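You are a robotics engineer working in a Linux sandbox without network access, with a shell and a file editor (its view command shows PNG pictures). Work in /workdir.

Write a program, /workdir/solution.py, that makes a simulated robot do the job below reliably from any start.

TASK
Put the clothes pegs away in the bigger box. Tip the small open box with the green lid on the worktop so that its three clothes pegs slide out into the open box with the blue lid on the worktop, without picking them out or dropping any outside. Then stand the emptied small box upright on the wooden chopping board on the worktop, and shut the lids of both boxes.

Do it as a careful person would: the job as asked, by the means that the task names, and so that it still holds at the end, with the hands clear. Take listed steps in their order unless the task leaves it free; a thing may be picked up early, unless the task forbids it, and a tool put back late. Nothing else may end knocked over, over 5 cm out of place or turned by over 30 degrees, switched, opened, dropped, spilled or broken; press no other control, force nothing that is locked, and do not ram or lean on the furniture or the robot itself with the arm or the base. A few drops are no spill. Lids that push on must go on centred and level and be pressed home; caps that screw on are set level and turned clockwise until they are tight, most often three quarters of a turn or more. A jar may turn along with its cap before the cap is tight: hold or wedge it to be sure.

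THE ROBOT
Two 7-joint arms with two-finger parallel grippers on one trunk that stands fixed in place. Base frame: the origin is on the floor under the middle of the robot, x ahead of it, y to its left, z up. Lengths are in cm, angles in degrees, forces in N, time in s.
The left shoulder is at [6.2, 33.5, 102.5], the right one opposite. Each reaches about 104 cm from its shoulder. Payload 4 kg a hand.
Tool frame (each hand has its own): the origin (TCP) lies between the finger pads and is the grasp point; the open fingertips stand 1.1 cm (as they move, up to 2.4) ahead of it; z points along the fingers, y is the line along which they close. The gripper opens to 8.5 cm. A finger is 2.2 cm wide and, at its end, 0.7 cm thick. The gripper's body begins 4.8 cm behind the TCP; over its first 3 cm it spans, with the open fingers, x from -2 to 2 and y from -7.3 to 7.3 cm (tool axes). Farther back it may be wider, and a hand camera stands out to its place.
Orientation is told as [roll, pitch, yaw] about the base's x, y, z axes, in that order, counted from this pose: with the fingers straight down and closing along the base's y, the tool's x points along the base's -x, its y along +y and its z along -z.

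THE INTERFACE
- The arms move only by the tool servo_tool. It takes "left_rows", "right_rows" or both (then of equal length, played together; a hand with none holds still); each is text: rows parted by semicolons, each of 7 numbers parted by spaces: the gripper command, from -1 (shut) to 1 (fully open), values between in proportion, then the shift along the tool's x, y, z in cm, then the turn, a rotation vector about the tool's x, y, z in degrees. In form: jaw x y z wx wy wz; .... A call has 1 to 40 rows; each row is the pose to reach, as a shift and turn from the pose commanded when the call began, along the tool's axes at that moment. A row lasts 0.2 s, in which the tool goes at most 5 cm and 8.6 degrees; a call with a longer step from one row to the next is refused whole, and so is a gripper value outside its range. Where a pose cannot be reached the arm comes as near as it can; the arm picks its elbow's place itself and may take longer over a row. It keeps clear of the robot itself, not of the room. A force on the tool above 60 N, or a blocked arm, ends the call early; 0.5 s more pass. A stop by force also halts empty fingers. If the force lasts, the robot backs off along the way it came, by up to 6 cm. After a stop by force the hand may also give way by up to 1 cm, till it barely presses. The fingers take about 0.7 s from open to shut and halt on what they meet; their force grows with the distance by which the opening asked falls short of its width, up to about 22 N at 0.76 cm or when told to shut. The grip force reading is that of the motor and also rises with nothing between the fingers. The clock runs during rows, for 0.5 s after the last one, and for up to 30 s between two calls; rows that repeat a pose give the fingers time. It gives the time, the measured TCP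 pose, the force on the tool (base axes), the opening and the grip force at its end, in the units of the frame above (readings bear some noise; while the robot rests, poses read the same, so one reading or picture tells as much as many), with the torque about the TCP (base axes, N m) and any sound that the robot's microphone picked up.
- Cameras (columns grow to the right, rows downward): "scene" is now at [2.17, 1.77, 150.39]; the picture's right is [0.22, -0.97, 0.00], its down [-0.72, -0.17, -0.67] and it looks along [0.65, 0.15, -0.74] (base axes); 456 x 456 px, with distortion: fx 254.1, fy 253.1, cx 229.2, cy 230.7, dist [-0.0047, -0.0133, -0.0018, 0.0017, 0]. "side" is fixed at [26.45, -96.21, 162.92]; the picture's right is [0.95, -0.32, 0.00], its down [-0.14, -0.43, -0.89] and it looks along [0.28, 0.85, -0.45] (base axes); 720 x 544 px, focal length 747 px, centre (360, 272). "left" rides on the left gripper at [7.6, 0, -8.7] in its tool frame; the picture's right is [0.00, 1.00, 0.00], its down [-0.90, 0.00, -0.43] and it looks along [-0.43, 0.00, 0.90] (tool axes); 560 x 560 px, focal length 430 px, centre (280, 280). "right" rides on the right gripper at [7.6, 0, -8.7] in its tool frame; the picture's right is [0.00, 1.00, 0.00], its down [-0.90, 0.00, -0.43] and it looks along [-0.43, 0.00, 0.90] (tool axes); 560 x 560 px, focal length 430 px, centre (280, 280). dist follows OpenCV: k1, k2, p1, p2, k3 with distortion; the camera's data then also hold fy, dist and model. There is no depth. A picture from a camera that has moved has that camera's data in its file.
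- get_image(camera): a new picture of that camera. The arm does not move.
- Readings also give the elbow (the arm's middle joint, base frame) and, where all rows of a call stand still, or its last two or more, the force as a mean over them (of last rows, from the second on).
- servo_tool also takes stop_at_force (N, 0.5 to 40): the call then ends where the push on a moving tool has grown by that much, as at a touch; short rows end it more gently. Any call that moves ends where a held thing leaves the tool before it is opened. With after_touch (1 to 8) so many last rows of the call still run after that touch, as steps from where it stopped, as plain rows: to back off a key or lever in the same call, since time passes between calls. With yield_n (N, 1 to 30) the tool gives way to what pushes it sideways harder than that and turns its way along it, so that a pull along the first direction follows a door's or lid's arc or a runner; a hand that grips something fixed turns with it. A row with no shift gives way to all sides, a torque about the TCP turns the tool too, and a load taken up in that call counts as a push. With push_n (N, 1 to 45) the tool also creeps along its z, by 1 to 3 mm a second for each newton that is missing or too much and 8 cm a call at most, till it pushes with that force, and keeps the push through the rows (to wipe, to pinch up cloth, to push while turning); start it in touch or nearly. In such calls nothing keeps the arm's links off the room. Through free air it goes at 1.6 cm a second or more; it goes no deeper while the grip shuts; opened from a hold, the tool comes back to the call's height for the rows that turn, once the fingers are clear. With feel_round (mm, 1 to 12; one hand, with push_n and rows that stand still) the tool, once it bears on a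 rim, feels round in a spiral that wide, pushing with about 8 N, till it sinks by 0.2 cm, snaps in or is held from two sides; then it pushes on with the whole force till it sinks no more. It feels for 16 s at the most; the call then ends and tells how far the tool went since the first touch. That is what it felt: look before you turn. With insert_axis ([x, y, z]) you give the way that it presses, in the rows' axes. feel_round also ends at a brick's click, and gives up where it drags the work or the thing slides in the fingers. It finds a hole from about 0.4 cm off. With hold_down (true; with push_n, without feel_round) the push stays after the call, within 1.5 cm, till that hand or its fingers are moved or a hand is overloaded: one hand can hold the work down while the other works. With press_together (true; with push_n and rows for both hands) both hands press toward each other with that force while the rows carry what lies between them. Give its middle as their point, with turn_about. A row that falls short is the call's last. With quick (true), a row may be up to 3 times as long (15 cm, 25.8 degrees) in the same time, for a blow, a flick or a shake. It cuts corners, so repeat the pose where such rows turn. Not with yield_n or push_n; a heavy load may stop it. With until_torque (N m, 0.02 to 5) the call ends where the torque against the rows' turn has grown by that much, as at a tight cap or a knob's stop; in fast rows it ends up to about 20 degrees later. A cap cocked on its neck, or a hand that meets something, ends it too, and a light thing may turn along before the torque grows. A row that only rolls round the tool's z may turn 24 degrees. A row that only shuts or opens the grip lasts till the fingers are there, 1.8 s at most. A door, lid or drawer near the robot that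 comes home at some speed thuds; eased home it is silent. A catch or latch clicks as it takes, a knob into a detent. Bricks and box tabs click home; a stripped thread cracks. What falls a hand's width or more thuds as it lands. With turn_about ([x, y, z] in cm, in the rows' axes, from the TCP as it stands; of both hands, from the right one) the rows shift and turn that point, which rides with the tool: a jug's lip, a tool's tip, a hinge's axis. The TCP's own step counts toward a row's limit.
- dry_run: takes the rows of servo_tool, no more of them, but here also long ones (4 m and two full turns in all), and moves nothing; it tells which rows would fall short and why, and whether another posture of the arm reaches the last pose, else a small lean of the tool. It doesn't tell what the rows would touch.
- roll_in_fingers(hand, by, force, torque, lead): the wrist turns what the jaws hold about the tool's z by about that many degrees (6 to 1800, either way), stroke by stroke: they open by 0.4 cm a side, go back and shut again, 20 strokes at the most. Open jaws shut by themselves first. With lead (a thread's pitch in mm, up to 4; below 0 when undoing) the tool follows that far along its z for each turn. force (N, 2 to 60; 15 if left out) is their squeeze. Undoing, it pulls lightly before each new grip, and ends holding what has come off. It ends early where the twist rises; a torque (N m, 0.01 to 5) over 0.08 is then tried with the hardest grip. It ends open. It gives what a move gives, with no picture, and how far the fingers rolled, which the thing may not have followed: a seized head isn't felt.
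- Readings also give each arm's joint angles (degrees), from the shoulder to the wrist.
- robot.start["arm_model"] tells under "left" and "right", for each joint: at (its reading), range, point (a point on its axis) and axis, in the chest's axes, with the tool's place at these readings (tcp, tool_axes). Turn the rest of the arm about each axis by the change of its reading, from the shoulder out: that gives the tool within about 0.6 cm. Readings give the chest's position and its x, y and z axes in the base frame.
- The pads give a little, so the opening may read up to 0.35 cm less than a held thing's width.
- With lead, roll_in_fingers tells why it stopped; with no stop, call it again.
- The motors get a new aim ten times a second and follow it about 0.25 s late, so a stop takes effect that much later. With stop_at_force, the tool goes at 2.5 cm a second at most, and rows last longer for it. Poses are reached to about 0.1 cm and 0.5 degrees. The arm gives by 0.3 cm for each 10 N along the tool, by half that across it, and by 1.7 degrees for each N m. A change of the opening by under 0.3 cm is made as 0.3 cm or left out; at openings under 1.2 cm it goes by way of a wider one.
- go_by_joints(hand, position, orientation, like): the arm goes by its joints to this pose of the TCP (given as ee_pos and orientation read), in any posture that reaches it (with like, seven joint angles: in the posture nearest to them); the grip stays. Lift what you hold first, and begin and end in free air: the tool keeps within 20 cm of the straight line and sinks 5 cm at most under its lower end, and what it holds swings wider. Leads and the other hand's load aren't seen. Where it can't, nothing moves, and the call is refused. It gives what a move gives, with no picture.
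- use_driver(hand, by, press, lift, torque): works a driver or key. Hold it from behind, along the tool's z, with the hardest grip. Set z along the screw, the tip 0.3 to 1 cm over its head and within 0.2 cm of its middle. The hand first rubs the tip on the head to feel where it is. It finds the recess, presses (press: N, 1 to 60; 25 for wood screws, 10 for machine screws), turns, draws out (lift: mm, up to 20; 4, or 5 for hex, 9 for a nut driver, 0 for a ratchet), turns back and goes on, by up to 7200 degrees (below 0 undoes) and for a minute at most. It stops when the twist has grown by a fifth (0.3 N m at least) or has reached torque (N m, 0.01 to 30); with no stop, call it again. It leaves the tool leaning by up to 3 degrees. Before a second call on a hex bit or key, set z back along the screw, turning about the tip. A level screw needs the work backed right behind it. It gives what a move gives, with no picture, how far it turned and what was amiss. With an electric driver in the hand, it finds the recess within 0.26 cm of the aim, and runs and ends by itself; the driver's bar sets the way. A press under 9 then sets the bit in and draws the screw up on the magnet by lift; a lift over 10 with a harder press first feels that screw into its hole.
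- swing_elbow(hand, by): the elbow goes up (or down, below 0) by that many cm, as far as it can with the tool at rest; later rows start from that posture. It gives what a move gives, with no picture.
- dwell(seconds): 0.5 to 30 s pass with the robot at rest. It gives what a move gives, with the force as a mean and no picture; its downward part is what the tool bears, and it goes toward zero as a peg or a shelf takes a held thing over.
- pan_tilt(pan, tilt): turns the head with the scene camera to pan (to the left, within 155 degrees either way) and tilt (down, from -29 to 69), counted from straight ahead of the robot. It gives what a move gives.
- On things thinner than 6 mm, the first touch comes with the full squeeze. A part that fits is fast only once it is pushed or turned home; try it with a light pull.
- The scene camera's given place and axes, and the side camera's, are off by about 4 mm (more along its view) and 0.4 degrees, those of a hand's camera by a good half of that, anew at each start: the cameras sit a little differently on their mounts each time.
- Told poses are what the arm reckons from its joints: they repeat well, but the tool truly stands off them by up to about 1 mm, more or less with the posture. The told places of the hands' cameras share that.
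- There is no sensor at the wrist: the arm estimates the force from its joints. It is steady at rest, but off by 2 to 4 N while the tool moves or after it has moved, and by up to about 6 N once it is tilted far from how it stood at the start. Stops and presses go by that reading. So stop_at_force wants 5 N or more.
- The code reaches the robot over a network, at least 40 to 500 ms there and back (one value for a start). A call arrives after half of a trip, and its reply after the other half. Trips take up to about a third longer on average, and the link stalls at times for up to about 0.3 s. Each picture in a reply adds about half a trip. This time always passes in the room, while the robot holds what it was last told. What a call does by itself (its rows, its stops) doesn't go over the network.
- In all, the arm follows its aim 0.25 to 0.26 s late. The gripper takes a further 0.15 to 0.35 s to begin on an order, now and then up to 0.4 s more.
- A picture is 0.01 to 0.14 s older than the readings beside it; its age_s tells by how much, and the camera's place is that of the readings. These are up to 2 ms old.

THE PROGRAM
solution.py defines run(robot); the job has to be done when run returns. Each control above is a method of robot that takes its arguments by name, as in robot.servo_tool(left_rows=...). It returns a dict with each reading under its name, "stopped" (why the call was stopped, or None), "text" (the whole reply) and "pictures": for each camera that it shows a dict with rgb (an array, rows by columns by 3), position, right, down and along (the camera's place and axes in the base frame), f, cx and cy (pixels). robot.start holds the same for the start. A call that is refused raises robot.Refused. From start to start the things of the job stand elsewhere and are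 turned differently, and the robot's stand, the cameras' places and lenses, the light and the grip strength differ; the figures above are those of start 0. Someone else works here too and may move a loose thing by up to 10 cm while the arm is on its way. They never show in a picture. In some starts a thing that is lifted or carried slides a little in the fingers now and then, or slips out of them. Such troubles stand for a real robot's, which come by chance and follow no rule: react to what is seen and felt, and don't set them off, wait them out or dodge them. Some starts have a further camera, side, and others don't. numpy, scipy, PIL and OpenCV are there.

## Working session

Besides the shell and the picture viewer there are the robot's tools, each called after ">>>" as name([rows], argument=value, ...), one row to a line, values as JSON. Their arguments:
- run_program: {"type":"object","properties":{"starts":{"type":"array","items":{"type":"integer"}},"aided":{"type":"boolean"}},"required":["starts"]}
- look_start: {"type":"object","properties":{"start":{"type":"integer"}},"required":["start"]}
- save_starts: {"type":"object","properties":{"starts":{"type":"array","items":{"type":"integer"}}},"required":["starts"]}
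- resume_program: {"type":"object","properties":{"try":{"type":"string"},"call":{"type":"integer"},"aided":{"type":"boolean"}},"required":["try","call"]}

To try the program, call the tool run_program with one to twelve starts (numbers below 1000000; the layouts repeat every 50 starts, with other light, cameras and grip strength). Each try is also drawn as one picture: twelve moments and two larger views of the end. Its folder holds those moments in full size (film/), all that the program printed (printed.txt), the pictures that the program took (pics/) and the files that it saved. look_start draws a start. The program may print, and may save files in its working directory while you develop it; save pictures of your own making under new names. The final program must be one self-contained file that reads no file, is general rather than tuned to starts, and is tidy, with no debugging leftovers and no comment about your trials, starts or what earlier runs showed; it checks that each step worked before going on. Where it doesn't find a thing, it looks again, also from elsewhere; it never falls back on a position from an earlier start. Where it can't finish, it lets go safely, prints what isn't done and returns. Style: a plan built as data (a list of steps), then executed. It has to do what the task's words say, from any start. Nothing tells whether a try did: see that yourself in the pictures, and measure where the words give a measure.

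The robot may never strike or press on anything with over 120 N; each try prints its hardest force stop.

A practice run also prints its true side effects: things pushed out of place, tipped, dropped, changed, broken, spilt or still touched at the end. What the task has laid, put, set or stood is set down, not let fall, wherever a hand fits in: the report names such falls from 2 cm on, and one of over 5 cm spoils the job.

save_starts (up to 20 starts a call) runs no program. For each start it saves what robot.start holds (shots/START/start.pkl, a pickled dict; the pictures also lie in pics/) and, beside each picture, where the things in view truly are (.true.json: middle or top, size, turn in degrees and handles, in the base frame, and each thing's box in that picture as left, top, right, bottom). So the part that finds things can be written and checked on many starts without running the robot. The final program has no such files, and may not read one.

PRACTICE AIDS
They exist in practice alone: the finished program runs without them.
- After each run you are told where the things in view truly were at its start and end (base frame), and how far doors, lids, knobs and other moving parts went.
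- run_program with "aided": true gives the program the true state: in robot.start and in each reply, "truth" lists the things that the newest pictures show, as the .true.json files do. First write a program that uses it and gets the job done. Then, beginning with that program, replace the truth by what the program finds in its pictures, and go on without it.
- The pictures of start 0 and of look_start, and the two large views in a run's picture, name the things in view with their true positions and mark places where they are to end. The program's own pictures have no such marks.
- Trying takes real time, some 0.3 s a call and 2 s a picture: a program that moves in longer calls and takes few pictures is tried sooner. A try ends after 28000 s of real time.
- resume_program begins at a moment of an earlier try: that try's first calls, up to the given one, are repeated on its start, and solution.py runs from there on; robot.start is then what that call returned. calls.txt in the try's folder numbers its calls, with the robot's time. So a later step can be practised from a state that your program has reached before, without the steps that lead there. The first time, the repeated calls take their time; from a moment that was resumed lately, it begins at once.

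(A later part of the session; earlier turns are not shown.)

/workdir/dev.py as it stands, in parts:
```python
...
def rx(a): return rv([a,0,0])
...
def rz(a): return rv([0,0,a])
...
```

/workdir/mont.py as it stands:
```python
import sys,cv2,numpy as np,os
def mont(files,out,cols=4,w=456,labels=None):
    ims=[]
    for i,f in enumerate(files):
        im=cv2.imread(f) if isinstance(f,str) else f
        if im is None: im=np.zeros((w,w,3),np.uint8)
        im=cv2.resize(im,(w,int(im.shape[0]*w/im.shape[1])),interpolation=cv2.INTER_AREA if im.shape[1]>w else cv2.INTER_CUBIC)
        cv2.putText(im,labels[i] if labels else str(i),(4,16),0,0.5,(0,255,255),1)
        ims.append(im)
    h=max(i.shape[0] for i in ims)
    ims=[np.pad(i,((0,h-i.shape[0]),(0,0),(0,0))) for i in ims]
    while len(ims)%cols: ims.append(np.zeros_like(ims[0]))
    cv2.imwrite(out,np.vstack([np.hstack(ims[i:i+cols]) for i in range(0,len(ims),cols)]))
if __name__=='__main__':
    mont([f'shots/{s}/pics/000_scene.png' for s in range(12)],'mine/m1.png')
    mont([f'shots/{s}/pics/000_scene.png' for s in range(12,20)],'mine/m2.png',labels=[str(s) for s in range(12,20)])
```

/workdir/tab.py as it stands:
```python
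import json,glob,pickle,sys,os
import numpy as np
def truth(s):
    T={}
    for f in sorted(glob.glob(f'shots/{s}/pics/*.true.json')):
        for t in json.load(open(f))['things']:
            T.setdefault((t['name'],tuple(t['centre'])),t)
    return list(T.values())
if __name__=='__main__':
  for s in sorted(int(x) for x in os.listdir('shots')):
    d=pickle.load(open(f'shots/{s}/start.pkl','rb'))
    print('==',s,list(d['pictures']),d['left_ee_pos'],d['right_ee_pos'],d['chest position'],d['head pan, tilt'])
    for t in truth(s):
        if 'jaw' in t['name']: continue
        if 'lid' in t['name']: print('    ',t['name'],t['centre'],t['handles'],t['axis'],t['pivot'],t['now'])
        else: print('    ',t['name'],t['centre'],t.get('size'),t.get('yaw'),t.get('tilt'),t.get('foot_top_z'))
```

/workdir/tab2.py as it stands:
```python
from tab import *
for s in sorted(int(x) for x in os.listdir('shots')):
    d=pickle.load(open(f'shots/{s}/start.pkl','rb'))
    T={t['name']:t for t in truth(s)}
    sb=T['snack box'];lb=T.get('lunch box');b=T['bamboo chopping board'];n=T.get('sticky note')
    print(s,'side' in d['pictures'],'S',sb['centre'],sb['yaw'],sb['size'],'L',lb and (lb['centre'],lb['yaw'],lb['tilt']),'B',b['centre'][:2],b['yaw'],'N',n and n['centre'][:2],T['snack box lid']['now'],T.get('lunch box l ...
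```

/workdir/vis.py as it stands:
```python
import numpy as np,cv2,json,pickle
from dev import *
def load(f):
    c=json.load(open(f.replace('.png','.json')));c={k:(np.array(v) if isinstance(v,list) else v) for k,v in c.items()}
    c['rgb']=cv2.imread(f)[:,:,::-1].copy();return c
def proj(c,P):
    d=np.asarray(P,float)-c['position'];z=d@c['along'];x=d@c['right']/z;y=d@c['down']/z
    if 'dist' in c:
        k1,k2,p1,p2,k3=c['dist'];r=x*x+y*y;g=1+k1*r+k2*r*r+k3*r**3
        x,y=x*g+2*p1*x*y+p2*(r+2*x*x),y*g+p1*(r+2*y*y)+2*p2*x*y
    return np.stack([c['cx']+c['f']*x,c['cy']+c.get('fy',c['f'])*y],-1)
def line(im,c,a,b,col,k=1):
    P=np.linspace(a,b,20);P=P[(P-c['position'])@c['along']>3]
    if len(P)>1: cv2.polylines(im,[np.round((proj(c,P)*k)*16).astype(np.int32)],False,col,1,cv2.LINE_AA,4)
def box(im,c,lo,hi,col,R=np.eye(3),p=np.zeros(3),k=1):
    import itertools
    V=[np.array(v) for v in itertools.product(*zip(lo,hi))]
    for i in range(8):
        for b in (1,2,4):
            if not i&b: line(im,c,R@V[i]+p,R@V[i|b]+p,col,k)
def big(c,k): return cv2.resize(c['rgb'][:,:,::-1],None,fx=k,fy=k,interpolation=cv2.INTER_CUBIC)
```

```bash
cd /workdir && cat > t5.py <<'E'
from vis import *
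from tab import truth
from mont import mont
import matplotlib
E
python3 t5.py 2>&1 | tail -1; cat > t5.py <<'E'
from vis import *
from tab import truth
from mont import mont
def lidT(t,W,H,a=115):
    Y=rz(t['yaw']);return Y@rx(-a),np.array([*t['centre'][:2],92.])+Y@[0,W/2,H+0.2]
out=[];lab=[];sc=np.full((700,700,3),255,np.uint8)
for s in range(40):
    T={t['name']:t for t in truth(s)}
    for cam in ('scene','left','right'):
        c=load(f'shots/{s}/pics/000_{cam}.png');im=cv2.GaussianBlur(c['rgb'].astype(np.float32),(0,0),1)
        def dots(P,col):
            uv=proj(c,P).round().astype(int);ok=(uv>=0).all(1)&(uv<im.shape[0]).all(1)
            for v in im[uv[ok,1],uv[ok,0]]:
                l=np.log(v+6);cv2.circle(sc,(int(350+200*(l[0]-l[1])),int(350-200*(l[2]-l[1]))),1,col,-1)
        rg=np.random.default_rng(s)
        for n,(L,W,H),col in (('snack box',(11,8,4.5),(0,160,0)),('lunch box',(17,12,6),(255,0,0))):
            R,p=lidT(T[n],W,H);P=(rg.uniform([-L/2+1.5,-W+1.5,0],[L/2-1.5,-1.5,0.3],(15,3)))@R.T+p;dots(P,col)
            if n=='lunch box' and cam!='left' and s>=10 and s<28:
                u,v=proj(c,T[n]['centre']+np.array([0,0,4])).astype(int);w=50 if cam=='scene' else 140
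                out.append(np.pad(c['rgb'][:,:,::-1],((300,300),(300,300),(0,0)))[v+300-w:v+300+w,u+300-w:u+300+w]);lab.append(f'{s}')
        b=T['bamboo chopping board'];dots(rg.uniform([-18,-13,0.6],[18,13,0.7],(15,3))@rz(b['yaw']).T+b['centre'],(0,120,255))
        dots(rg.uniform([-10,-12,-2.2],[25,-8,-2.19],(10,3))+T['snack box']['centre'],(120,120,120))
for k in np.arange(-1.5,1.6,0.5):
    cv2.line(sc,(int(350+200*k),0),(int(350+200*k),700),(0,0,0) if k==0 else (200,200,200));cv2.line(sc,(0,int(350+200*k)),(700,int(350+200*k)),(0,0,0) if k==0 else (200,200,200))
cv2.imwrite('mine/sc.png',sc);mont(out,'mine/m.png',cols=9,w=200,labels=lab)
E
python3 t5.py
```

```text
ModuleNotFoundError: No module named 'matplotlib'
```

View /workdir/mine/sc.png

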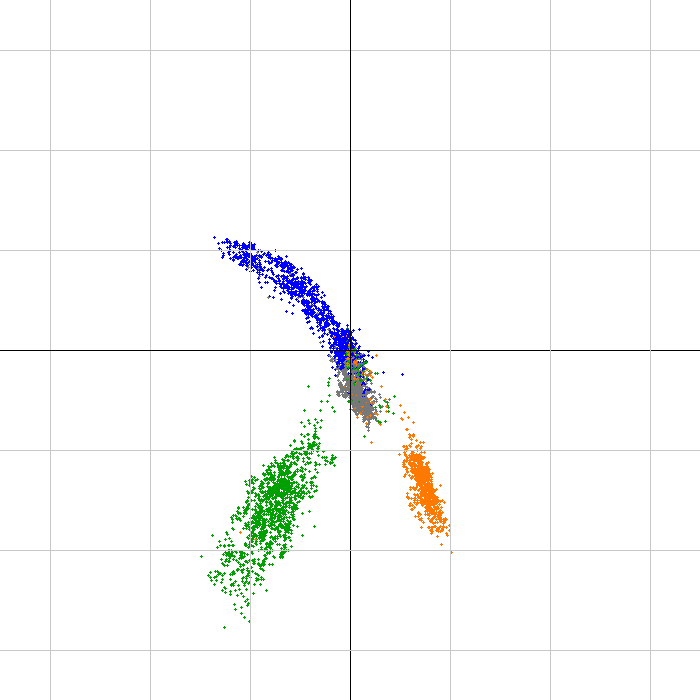

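View /workdir/mine/m.png

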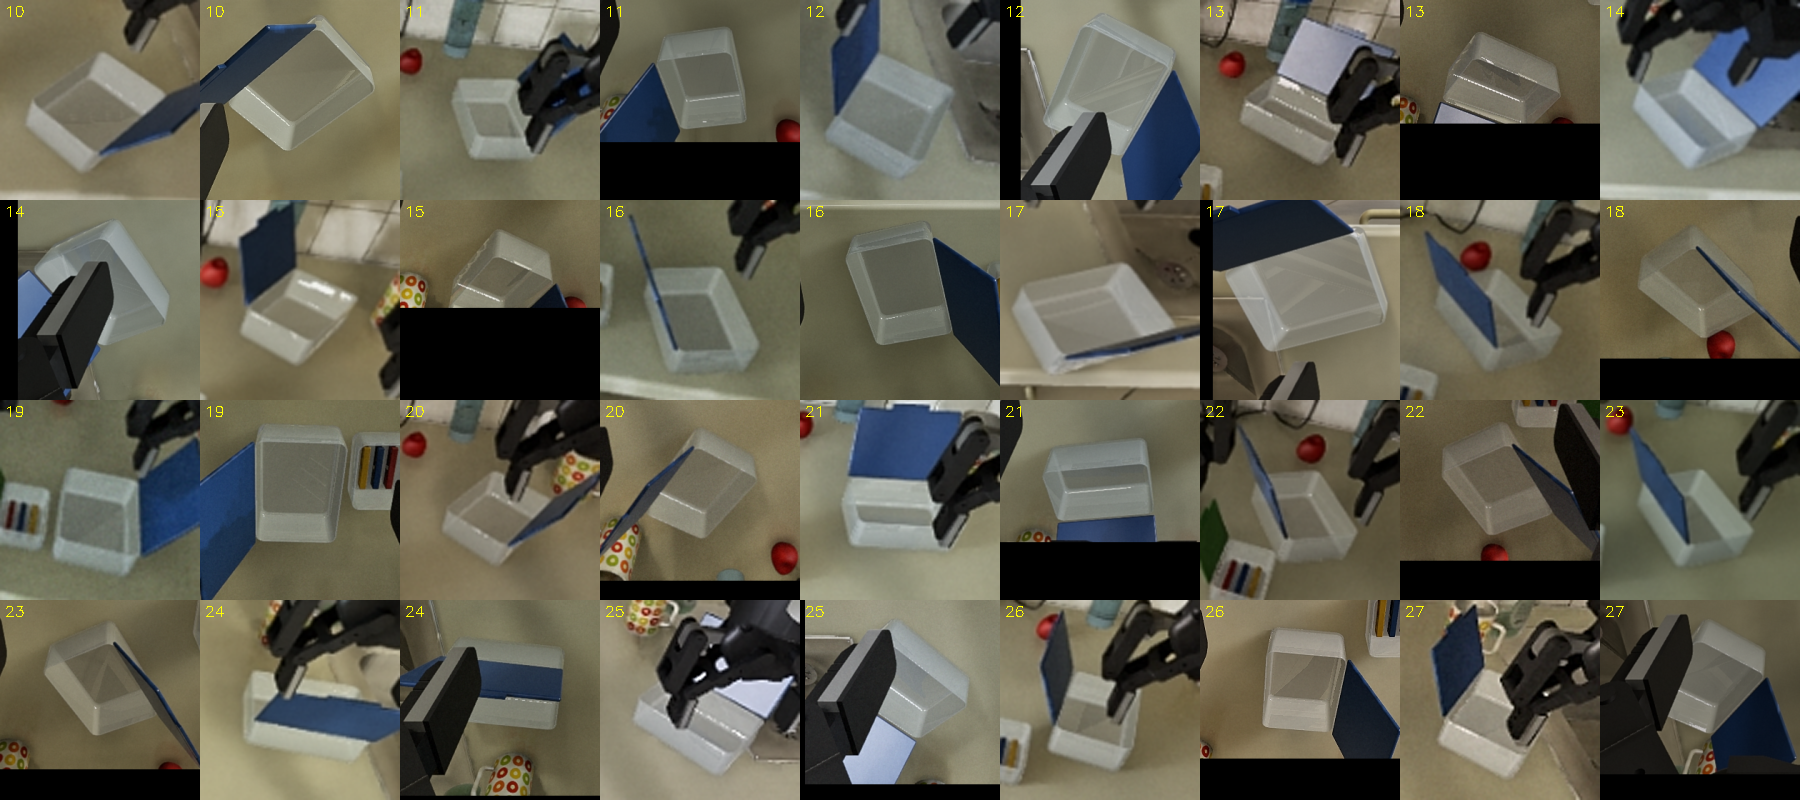

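```bash
cd /workdir && ls && cat dev.py && cat kin.py && cat geo.py | head -80 && cat vis.py tab.py mont.py pr.sh
```

```text
dev.py
exp2.py
geo.py
kin.py
mine
mont.py
pics
pr.sh
runs
shots
solution.py
start0
t1.py
t2.py
t3.py
t4.py
t5.py
tab.py
tab2.py
vis.py
import numpy as np, json, cv2
from scipy.spatial.transform import Rotation as Rot
R0=np.diag([-1.,1,-1])
np.set_printoptions(precision=2,suppress=True,linewidth=170)
def rv(v): return Rot.from_rotvec(np.radians(v)).as_matrix()
def rx(a): return rv([a,0,0])
def ry(a): return rv([0,a,0])
def rz(a): return rv([0,0,a])
def rpy2R(o): return Rot.from_euler('xyz',o,degrees=True).as_matrix()@R0
def R2rpy(R): return Rot.from_matrix(R@R0).as_euler('xyz',degrees=True).tolist()
def logR(R): return np.degrees(Rot.from_matrix(R).as_rotvec())
class Dev:
    def __init__(s,robot):
        s.r=robot;s.last=robot.start;s.jaw={'left':1,'right':1};s.cmd={}
        for h in s.jaw: s.sync(h)
        s.truth={}
        s.note(s.last)
    def note(s,o):
        if 'time' in o: s.last=o
        s.img=o
        tr=o.get('truth') or []
        if isinstance(tr,dict): tr=tr.get('things',[])
        s.tr=tr
        for t in tr: s.truth[t['name']]=t
        return o
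    def pose(s,h): return np.array(s.last[h+'_ee_pos']),rpy2R(s.last[h+'_orientation'])
    def sync(s,h): s.cmd[h]=s.pose(h)
    def show(s,h,tag=''):
        o=s.last
        print(tag,'t',o['time'],o[h+'_ee_pos'],o[h+'_orientation'],'F',o[h+'_ft_force'],'T',o[h+'_ft_torque'],'w',o[h+'_width'],o[h+'_grip_force'],'q',o[h+'_joint angles'],'el',o[h+'_elbow'],'STOP',o['stopped'],list(o.get('pictures',{})),[l for l in o['text'].split('\n') if not l.startswith(('left_','right_','time','chest','head'))])
    def st(s,*names):
        for t in s.tr:
            if any(t['name']==n for n in names): print('    ',t['name'],t['centre'],t.get('yaw'),t.get('tilt'),t.get('now'))
    def joints(s,h,p,R,like=None):
        kw={} if like is None else {'like':[float(x) for x in like]}
        s.note(s.r.go_by_joints(hand=h,position=[float(x) for x in p],orientation=R2rpy(R),**kw));s.cmd[h]=(np.array(p,float),R)
    def path(s,h,poses,jaw=None,step=3,turn=7,**kw):
        if jaw is not None: s.jaw[h]=jaw
        rows=[];p0,Ra=s.cmd[h]
        for p,R in poses:
            p=np.array(p,float);w=logR(Ra.T@R)
            n=max(1,int(np.ceil(max(np.linalg.norm(p-p0)/step,np.linalg.norm(w)/turn))))
            rows+=[(p0+(p-p0)*i/n,Ra@rv(w*i/n)) for i in range(1,n+1)]
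            p0,Ra=p,R
        for i in range(0,len(rows),40):
            p0,Ra=s.cmd[h]
            txt=';'.join(' '.join(f'{x:.3f}' for x in [s.jaw[h],*(Ra.T@(p-p0)),*logR(Ra.T@R)]) for p,R in rows[i:i+40])
            s.note(s.r.servo_tool(**{h+'_rows':txt},**kw))
            if s.last['stopped']: s.sync(h);return s.last
            s.cmd[h]=rows[i:i+40][-1]
            p,R=s.pose(h)
            if np.linalg.norm(p-s.cmd[h][0])>1.5 or np.linalg.norm(logR(R.T@s.cmd[h][1]))>4: print('SHORT',s.cmd[h][0]);s.show(h);s.sync(h)
        return s.last
    def go(s,h,p,R=None,**kw): return s.path(h,[(p,s.cmd[h][1] if R is None else R)],**kw)
    def grip(s,h,j): return s.path(h,[s.cmd[h]],jaw=j)
    def pic(s,*cams):
        for c in cams: s.note(s.r.get_image(camera=c))
import numpy as np
from scipy.spatial.transform import Rotation as Rot
R0=np.diag([-1.,1,-1])
def rv(v): return Rot.from_rotvec(np.radians(v)).as_matrix()
def rx(a): return rv([a,0,0])
def ry(a): return rv([0,a,0])
def rz(a): return rv([0,0,a])
def rpy2R(o): return Rot.from_euler('xyz',o,degrees=True).as_matrix()@R0
def R2rpy(R): return Rot.from_matrix(R@R0).as_euler('xyz',degrees=True).tolist()
def logR(R): return np.degrees(Rot.from_matrix(R).as_rotvec())
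class Kin:
    def __init__(s,m,chest):
        s.at=np.array(m['at']);s.rng=np.array(m['range']);s.pt=np.array(m['point'])+chest
        s.ax=np.array(m['axis']);s.ax/=np.linalg.norm(s.ax,axis=1)[:,None]
        s.tcp=np.array(m['tcp'])+chest;s.R=np.array(m['tool_axes']).T
    def fk(s,q):
        R=np.eye(3);t=np.zeros(3);P=[];A=[]
        for i in range(7):
            P.append(R@s.pt[i]+t);A.append(R@s.ax[i])
            Ri=rv(s.ax[i]*(q[i]-s.at[i]))
            t=R@(s.pt[i]-Ri@s.pt[i])+t;R=R@Ri
        return R@s.tcp+t,R@s.R,np.array(P),np.array(A)
    def ik(s,p,R,q0,n=100):
        q=np.array(q0,float)
        for _ in range(n):
            pp,RR,P,A=s.fk(q)
            e=np.r_[p-pp,np.radians(logR(R@RR.T))*30]
            if np.linalg.norm(e)<0.02: return q
            J=np.r_[np.cross(A,pp-P).T,A.T*30]
            dq=np.degrees(J.T@np.linalg.solve(J@J.T+4*np.eye(6),e))
            dq*=min(1,15/np.abs(dq).max())
            q=np.clip(q+dq,s.rng[:,0]+2,s.rng[:,1]-2)
        return None
from dev import *
import itertools
def rod(a,b,r,gap=None):
    n=int(np.ceil(np.linalg.norm(np.subtract(a,b))/(gap or max(r,0.8))))+1
    return np.c_[np.linspace(a,b,n),np.full(n,r)]
def hand(open_):
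    S=[rod((0,0,-10.5),(0,0,-31),4.0,2),rod((0,-1.5,-7),(0,1.5,-7),2.4),rod((6.2,-3,-15.4),(6.2,3,-15.4),2.1),rod((8.1,0,-9.7),(4,0,-11.6),2.0)]
    S+=[rod((-4.2,y,-9),(-4.2,y,-11),1.3) for y in (-1,1)]
    chain=[(4.5,0.9),(4.7,-2.4),(6.5,-3.4),(6.4,-8.2)] if open_ else [(0.35,1.9),(0.7,-1.4),(2.3,-2.2),(5.6,-6.2)]
    for x in (-1,1):
      for s in (-1,1):
        for i,(r,w) in enumerate(((0.55,0.6),(0.8,0.7),(0.8,0.8))):
            S.append(rod((x*w,s*chain[i][0],chain[i][1]),(x*w,s*chain[i+1][0],chain[i+1][1]),r))
    return np.vstack(S)
def smallbox():
    S=[]
    for z in (0.3,4.2):
        c=[(-5,-3.6,z),(5,-3.6,z),(5,3.6,z),(-5,3.6,z)]
        S+=[rod(c[i],c[i-1],0.4,1.2) for i in range(4)]
    d=np.array([0,np.sin(np.radians(25)),np.cos(np.radians(25))]);h=np.array([0,4,4.7])
    c=[h+[-5.3,0,0],h+[5.3,0,0],h+[5.3,0,0]+d*8,h+[-5.3,0,0]+d*8]
    S+=[rod(c[i],c[i-1],0.3,1.2) for i in range(4)]+[rod(h+d*8.7+[-1.5,0,0],h+d*8.7+[1.5,0,0],0.3,1.2)]
    return np.vstack(S)
def sdbox(P,half):
    q=np.abs(P)-half;return np.linalg.norm(np.maximum(q,0),axis=-1)+np.minimum(q.max(-1),0)
def lunch_dist(P):
    s=sdbox(P[...,:2],np.array([7.3,4.8]))-1.2
    wall=np.hypot(np.maximum(np.abs(s+0.15)-0.15,0),np.maximum(P[...,2]-6,0))
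    Q=(P-[0,6,6.2])@rx(-115)
    return np.minimum(np.minimum(wall,P[...,2]-0.3),sdbox(Q-[0,-6.4,0],np.array([8.5,6.4,0.25])))
PHI=23;G=np.array([-3.0,0,2.2]);RG=ry(PHI-90)@rz(180)@R0
H=hand(True);H[:,:3]=H[:,:3]@RG.T+G;ALL=np.vstack([H,smallbox()])
if __name__=='__main__':
  print(len(ALL))
  offs=np.array(list(itertools.product(np.arange(-4,4.1,1),np.arange(-3,3.1,1),[0])))
  for side in (1,-1):
    for sg in (10,20,30):
        row=[]
        for dl in range(-180,180,15):
            psi=90-dl
            lip=np.array([0.7,-4*side,4.5]) if side>0 else np.array([0.7,4+8*0.423,4.7+8*0.906])
            rolls=(95,110,127)
            Rs=[rz(psi)@ry(sg)@rx(side*r) for r in rolls]
            W=np.array([(ALL[:,:3]-lip)@R.T for R in Rs])
            ax=rz(psi)@[1,0,0];out=rz(psi)@[0,-side,0]
            zone=np.array([a*ax+b*out for a in (-3.6,4.2) for b in (0,2.5 if side>0 else 1.5)])
            mar=-sdbox((offs[:,None]+zone)[...,:2],np.array([8.2,5.7])).max(1)
            o=offs[mar>1.5];best=None
            for z in np.arange(2,25,1.):
                if not len(o):break
                c=(lunch_dist(W[None]+(o+[0,0,z])[:,None,None])-ALL[:,3]).min((1,2))
                if c.max()>0.8: best=z;break
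            row.append('%3d'%best if best else '  -')
        print(side,sg,' '.join(row))
  print('    ',' '.join('%3d'%(d/5) for d in range(-180,180,15)),'x5')
import numpy as np,cv2,json,pickle
from dev import *
def load(f):
    c=json.load(open(f.replace('.png','.json')));c={k:(np.array(v) if isinstance(v,list) else v) for k,v in c.items()}
    c['rgb']=cv2.imread(f)[:,:,::-1].copy();return c
def proj(c,P):
    d=np.asarray(P,float)-c['position'];z=d@c['along'];x=d@c['right']/z;y=d@c['down']/z
    if 'dist' in c:
        k1,k2,p1,p2,k3=c['dist'];r=x*x+y*y;g=1+k1*r+k2*r*r+k3*r**3
        x,y=x*g+2*p1*x*y+p2*(r+2*x*x),y*g+p1*(r+2*y*y)+2*p2*x*y
    return np.stack([c['cx']+c['f']*x,c['cy']+c.get('fy',c['f'])*y],-1)
def line(im,c,a,b,col,k=1):
    P=np.linspace(a,b,20);P=P[(P-c['position'])@c['along']>3]
    if len(P)>1: cv2.polylines(im,[np.round((proj(c,P)*k)*16).astype(np.int32)],False,col,1,cv2.LINE_AA,4)
def box(im,c,lo,hi,col,R=np.eye(3),p=np.zeros(3),k=1):
    import itertools
    V=[np.array(v) for v in itertools.product(*zip(lo,hi))]
    for i in range(8):
        for b in (1,2,4):
            if not i&b: line(im,c,R@V[i]+p,R@V[i|b]+p,col,k)
def big(c,k): return cv2.resize(c['rgb'][:,:,::-1],None,fx=k,fy=k,interpolation=cv2.INTER_CUBIC)
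import json,glob,pickle,sys,os
import numpy as np
def truth(s):
    T={}
    for f in sorted(glob.glob(f'shots/{s}/pics/*.true.json')):
        for t in json.load(open(f))['things']:
            T.setdefault((t['name'],tuple(t['centre'])),t)
    return list(T.values())
if __name__=='__main__':
  for s in sorted(int(x) for x in os.listdir('shots')):
    d=pickle.load(open(f'shots/{s}/start.pkl','rb'))
    print('==',s,list(d['pictures']),d['left_ee_pos'],d['right_ee_pos'],d['chest position'],d['head pan, tilt'])
    for t in truth(s):
        if 'jaw' in t['name']: continue
        if 'lid' in t['name']: print('    ',t['name'],t['centre'],t['handles'],t['axis'],t['pivot'],t['now'])
        else: print('    ',t['name'],t['centre'],t.get('size'),t.get('yaw'),t.get('tilt'),t.get('foot_top_z'))
import sys,cv2,numpy as np,os
def mont(files,out,cols=4,w=456,labels=None):
    ims=[]
    for i,f in enumerate(files):
        im=cv2.imread(f) if isinstance(f,str) else f
        if im is None: im=np.zeros((w,w,3),np.uint8)
        im=cv2.resize(im,(w,int(im.shape[0]*w/im.shape[1])),interpolation=cv2.INTER_AREA if im.shape[1]>w else cv2.INTER_CUBIC)
        cv2.putText(im,labels[i] if labels else str(i),(4,16),0,0.5,(0,255,255),1)
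        ims.append(im)
    h=max(i.shape[0] for i in ims)
    ims=[np.pad(i,((0,h-i.shape[0]),(0,0),(0,0))) for i in ims]
    while len(ims)%cols: ims.append(np.zeros_like(ims[0]))
    cv2.imwrite(out,np.vstack([np.hstack(ims[i:i+cols]) for i in range(0,len(ims),cols)]))
if __name__=='__main__':
    mont([f'shots/{s}/pics/000_scene.png' for s in range(12)],'mine/m1.png')
    mont([f'shots/{s}/pics/000_scene.png' for s in range(12,20)],'mine/m2.png',labels=[str(s) for s in range(12,20)])
d=$(ls -d runs/* | tail -1); [ -n "$1" ] && d=$(ls -d runs/$1*)
sed -E 's/ T \[[^]]*\]//; s/ el \[[^]]*\]//; s/"(right|left) joints allow[^"]*"//; s/STOP None \[\] //; s/: the force on the tool changed.*tool got//' $d/printed.txt | cut -c1-${W:-200}
```

```bash
cd /workdir && python tab2.py | head -50; python -c "
import json
d=json.load(open('shots/0/pics/000_scene.true.json'))
print(json.dumps(d)[:3500])
print(open('shots/0/pics/000_scene.json').read())
"
```

```text
0 True S [57.0, 5.0, 94.2] 0.0 [11.0, 8.0, 4.5] L ([80.4, -10.3, 95.0], 156.0, 0) B [59.8, 32.5] -171.0 N [68.9, 1.5] 115.0 115.0 3 set()
1 True S [47.0, 5.0, 94.2] 0.0 [11.0, 8.0, 4.5] L ([50.5, -18.3, 95.0], 166.0, 0) B [50.3, 44.0] -109.0 N [59.0, 1.5] 115.0 115.0 3 set()
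2 True S [47.0, -5.0, 94.2] 0.0 [11.0, 8.0, 4.5] L ([71.6, -24.7, 95.0], -168.0, 0) B [51.1, 42.7] 1.0 N [59.0, -8.5] 115.0 115.0 3 set()
3 True S [47.0, 0.0, 94.2] 0.0 [11.0, 8.0, 4.5] L ([67.7, -16.0, 95.0], 56.0, 0) B [43.7, 40.7] -90.0 N [58.9, -3.5] 115.0 115.0 3 set()
4 True S [52.0, 0.0, 94.2] 0.0 [11.0, 8.0, 4.5] L ([68.2, -17.7, 95.0], 59.0, 0) B [55.2, 43.5] -27.0 N [63.9, -3.5] 115.0 115.0 3 set()
5 True S [52.0, -5.0, 94.2] 0.0 [11.0, 8.0, 4.5] L ([43.9, -23.1, 95.0], 67.0, 0) B [57.2, 25.7] 6.0 N [64.0, -8.5] 115.0 115.0 3 set()
6 True S [52.0, 0.0, 94.2] 0.0 [11.0, 8.0, 4.5] L ([77.6, -18.8, 95.0], 149.0, 0) B [54.3, 39.8] -120.0 N None 115.0 115.0 3 set()
7 True S [52.0, -5.0, 94.2] 0.0 [11.0, 8.0, 4.5] L ([72.2, -21.8, 95.0], 155.0, 0) B [59.4, 42.5] -7.0 N None 115.0 115.0 3 set()
8 True S [52.0, 0.0, 94.2] 0.0 [11.0, 8.0, 4.5] L ([59.4, -31.1, 95.0], 146.0, 0) B [54.9, 37.9] 161.0 N [63.9, -3.5] 115.0 115.0 3 set()
9 True S [52.0, 5.0, 94.2] 0.0 [11.0, 8.0, 4.5] L ([66.1, -17.5, 95.0], -11.0, 0) B [58.7, 34.2] -169.0 N [63.9, 1.5] 115.0 115.0 3 set()
10 True S [47.0, 0.0, 94.2] 0.0 [11.0, 8.0, 4.5] L ([45.8, -26.3, 95.0], 131.0, 0) B [54.6, 37.0] -105.0 N [58.9, -3.5] 115.0 115.0 3 set()
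11 True S [47.0, 0.0, 94.2] 0.0 [11.0, 8.0, 4.5] L ([70.4, -20.9, 95.0], -170.0, 0) B [46.8, 31.0] -97.0 N [58.9, -3.5] 115.0 115.0 3 set()
12 True S [47.0, 0.0, 94.2] 0.0 [11.0, 8.0, 4.5] L ([46.6, -34.0, 95.0], -30.0, 0) B [48.9, 44.5] -5.0 N [58.9, -3.5] 115.0 115.0 3 set()
13 True S [52.0, 0.0, 94.2] 0.0 [11.0, 8.0, 4.5] L ([75.7, -16.8, 95.0], -121.0, 0) B [57.5, 42.3] -13.0 N [63.9, -3.5] 115.0 115.0 3 set()
14 True S [57.0, 5.0, 94.2] 0.0 [11.0, 8.0, 4.5] L ([56.0, -33.3, 95.1], -155.0, 1) B [62.6, 47.5] 87.0 N [68.9, 1.5] 115.0 115.0 3 set()
15 True S [47.0, -5.0, 94.2] 0.0 [11.0, 8.0, 4.5] L ([76.3, -24.1, 95.0], -33.0, 0) B [51.1, 32.4] -146.0 N [58.9, -8.5] 115.0 115.0 3 set()
16 True S [57.0, 0.0, 94.2] 0.0 [11.0, 8.0, 4.5] L ([54.0, -17.2, 95.0], 13.0, 0) B [62.8, 27.9] 89.0 N [68.9, -3.5] 115.0 115.0 3 set()
17 True S [47.0, 5.0, 94.2] 0.0 [11.0, 8.0, 4.5] L ([39.5, -32.7, 95.2], 106.0, 1) B [51.6, 46.8] 170.0 N [59.0, 1.5] 115.0 115.0 3 set()
18 True S [47.0, 5.0, 94.2] 0.0 [11.0, 8.0, 4.5] L ([69.5, -4.7, 95.0], 41.0, 0) B [51.9, 44.3] 65.0 N [58.9, 1.5] 115.0 115.0 3 set()
19 True S [52.0, 0.0, 94.2] 0.0 [11.0, 8.0, 4.5] L ([53.8, -12.0, 95.0], 178.0, 0) B [57.0, 42.8] -13.0 N [63.9, -3.5] 115.0 115.0 3 set()
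20 True S [47.0, 5.0, 94.2] 0.0 [11.0, 8.0, 4.5] L ([66.9, -16.0, 95.0], 147.0, 0) B [53.3, 51.7] 1.0 N [58.9, 1.5] 115.0 115.0 3 set()
21 True S [57.0, 0.0, 94.2] 0.0 [11.0, 8.0, 4.5] L ([70.1, -22.4, 95.0], -83.0, 0) B [55.1, 33.2] 95.0 N None 115.0 115.0 3 set()
22 True S [52.0, 5.0, 94.2] 0.0 [11.0, 8.0, 4.5] L ([69.4, -0.8, 95.0], 30.0, 0) B [54.3, 38.6] 157.0 N [64.0, 1.5] 115.0 115.0 3 set()
23 True S [52.0, 0.0, 94.2] 0.0 [11.0, 8.0, 4.5] L ([64.1, -18.5, 95.0], 27.0, 0) B [52.9, 35.9] 173.0 N None 115.0 115.0 3 set()
24 True S [47.0, 5.0, 94.2] 0.0 [11.0, 8.0, 4.5] L ([58.3, -30.7, 95.0], 82.0, 0) B [49.0, 36.3] -175.0 N [59.0, 1.5] 115.0 115.0 3 set()
25 True S [57.0, 0.0, 94.2] 0.0 [11.0, 8.0, 4.5] L ([58.0, -37.1, 95.1], -139.0, 1) B [64.6, 39.0] -111.0 N [68.9, -3.5] 115.0 115.0 3 set()
26 True S [57.0, 0.0, 94.2] 0.0 [11.0, 8.0, 4.5] L ([68.8, -14.3, 95.0], -7.0, 0) B [60.6, 40.0] -18.0 N [68.9, -3.5] 115.0 115.0 3 set()
27 True S [47.0, 0.0, 94.2] 0.0 [11.0, 8.0, 4.5] L ([59.3, -37.0, 95.1], -36.0, 1) B [50.0, 39.0] -85.0 N [58.9, -3.5] 115.0 115.0 3 set()
28 True S [52.0, 0.0, 94.2] 0.0 [11.0, 8.0, 4.5] L ([61.2, -22.6, 95.0], -124.0, 0) B [55.7, 39.8] -77.0 N None 115.0 115.0 3 set()
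29 True S [57.0, -5.0, 94.2] 0.0 [11.0, 8.0, 4.5] L ([74.8, -8.0, 95.0], -147.0, 0) B [62.9, 32.5] 111.0 N [68.9, -8.5] 115.0 115.0 3 set()
30 True S [57.0, 5.0, 94.2] 0.0 [11.0, 8.0, 4.5] L ([64.5, -25.8, 95.0], 125.0, 0) B [67.9, 43.8] 83.0 N [68.9, 1.5] 115.0 115.0 3 set()
31 True S [52.0, 0.0, 94.2] 0.0 [11.0, 8.0, 4.5] L ([44.4, -37.5, 95.1], 91.0, 1) B [58.4, 42.9] -170.0 N [63.9, -3.5] 115.0 115.0 3 set()
32 True S [52.0, -5.0, 94.2] 0.0 [11.0, 8.0, 4.5] L ([75.0, -17.6, 95.0], 37.0, 0) B [52.0, 25.8] 104.0 N [63.9, -8.5] 115.0 115.0 3 set()
33 True S [57.0, -5.0, 94.2] 0.0 [11.0, 8.0, 4.5] L ([52.6, -26.8, 95.0], -177.0, 0) B [59.7, 22.3] 2.0 N [69.0, -8.5] 115.0 115.0 3 set()
34 True S [57.0, 0.0, 94.2] 0.0 [11.0, 8.0, 4.5] L ([55.3, -16.4, 95.0], 128.0, 0) B [68.1, 31.2] 88.0 N None 115.0 115.0 3 set()
35 True S [47.0, 5.0, 94.2] 0.0 [11.0, 8.0, 4.5] L ([57.8, -14.1, 95.0], -62.0, 0) B [51.5, 32.0] 88.0 N [59.0, 1.5] 115.0 115.0 3 set()
36 True S [57.0, 5.0, 94.2] 0.0 [11.0, 8.0, 4.5] L ([66.6, -26.7, 95.0], -53.0, 0) B [59.1, 38.4] -64.0 N None 115.0 115.0 3 set()
37 True S [57.0, 5.0, 94.2] 0.0 [11.0, 8.0, 4.5] L ([61.1, -15.2, 95.0], 139.0, 0) B [56.4, 41.8] 77.0 N [68.9, 1.5] 115.0 115.0 3 set()
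38 True S [52.0, 0.0, 94.2] 0.0 [11.0, 8.0, 4.5] L ([61.9, -12.3, 95.0], -177.0, 0) B [56.0, 28.9] 94.0 N [63.9, -3.5] 115.0 115.0 3 set()
39 True S [52.0, 5.0, 94.2] 0.0 [11.0, 8.0, 4.5] L ([50.9, -31.8, 95.1], 108.0, 1) B [54.2, 38.3] -168.0 N [64.0, 1.5] 115.0 115.0 3 set()
{"time_s": 0.0, "things": [{"name": "snack box", "centre": [57.0, 5.0, 94.2], "size": [11.0, 8.0, 4.5], "yaw": 0.0, "tilt": 0, "foot_top_z": [92.0, 96.5], "box": [242, 203, 274, 240]}, {"name": "lunch box", "centre": [80.4, -10.3, 95.0], "size": [17.0, 12.0, 6.0], "yaw": 156.0, "tilt": 0, "foot_top_z": [92.0, 98.0], "box": [284, 159, 334, 205]}, {"name": "clothes peg", "centre": [57.0, 7.0, 92.9], "size": [7.2, 1.0, 1.1], "yaw": 0.0, "tilt": 0, "foot_top_z": [92.4, 93.5]}, {"name": "clothes peg", "centre": [57.0, 5.0, 92.9], "size": [7.2, 1.0, 1.1], "yaw": 0.0, "tilt": 0, "foot_top_z": [92.4, 93.5]}, {"name": "clothes peg", "centre": [57.0, 3.0, 92.9], "size": [7.2, 1.0, 1.1], "yaw": 0.0, "tilt": 0, "foot_top_z": [92.4, 93.5]}, {"name": "bamboo chopping board", "centre": [59.8, 32.5, 92.6], "size": [40.0, 30.0, 1.3], "yaw": -171.0, "tilt": 0, "foot_top_z": [92.0, 93.3], "box": [112, 168, 226, 258]}, {"name": "snack box lid", "centre": [57.0, 10.9, 100.4], "handles": [[57.0, 12.6, 104.3]], "moves": "turns", "axis": [-1.0, 0.0, 0.0], "pivot": [57.0, 9.0, 96.7], "now": 115.0, "shut_open": [0.0, 115.0], "box": [230, 185, 248, 226]}, {"name": "lunch box lid", "centre": [76.8, -18.2, 103.7], "handles": [[75.7, -20.6, 109.4]], "moves": "turns", "axis": [0.91, -0.41, 0.0], "pivot": [77.9, -15.8, 98.2], "now": 115.0, "shut_open": [0.0, 115.0], "box": [319, 144, 366, 192]}, {"name": "clothes peg jaw", "centre": [57.0, 7.0, 93.8], "handles": [[54.1, 7.0, 94.0]], "moves": "turns", "axis": [0.0, -1.0, 0.0], "pivot":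 [57.0, 7.0, 93.5], "now": -0.0, "shut_open": [0.0, 13.0], "box": [247, 213, 254, 231]}, {"name": "clothes peg jaw", "centre": [57.0, 5.0, 93.8], "handles": [[54.1, 5.0, 94.0]], "moves": "turns", "axis": [0.0, -1.0, 0.0], "pivot": [57.0, 5.0, 93.5], "now": -0.0, "shut_open": [0.0, 13.0], "box": [254, 214, 261, 232]}, {"name": "clothes peg jaw", "centre": [57.0, 3.0, 93.8], "handles": [[54.1, 3.0, 94.0]], "moves": "turns", "axis": [0.0, -1.0, 0.0], "pivot": [57.0, 3.0, 93.5], "now": -0.0, "shut_open": [0.0, 13.0], "box": [261, 215, 268, 231]}, {"name": "sticky note", "centre": [68.9, 1.5, 150.5], "size": [6.0, 8.5, 0.0], "yaw": -90.0, "tilt": 90, "foot_top_z": [146.2, 154.8]}]}
{"position": [2.17, 1.77, 150.39], "right": [0.2226, -0.9749, 0.0], "down": [-0.7231, -0.1651, -0.6708], "along": [0.6539, 0.1493, -0.7417], "f": 254.1, "cx": 229.2, "cy": 230.7, "fy": 253.1, "dist": [-0.0047, -0.0133, -0.0018, 0.0017, 0], "model": "radial", "age_s": 0.031}
```

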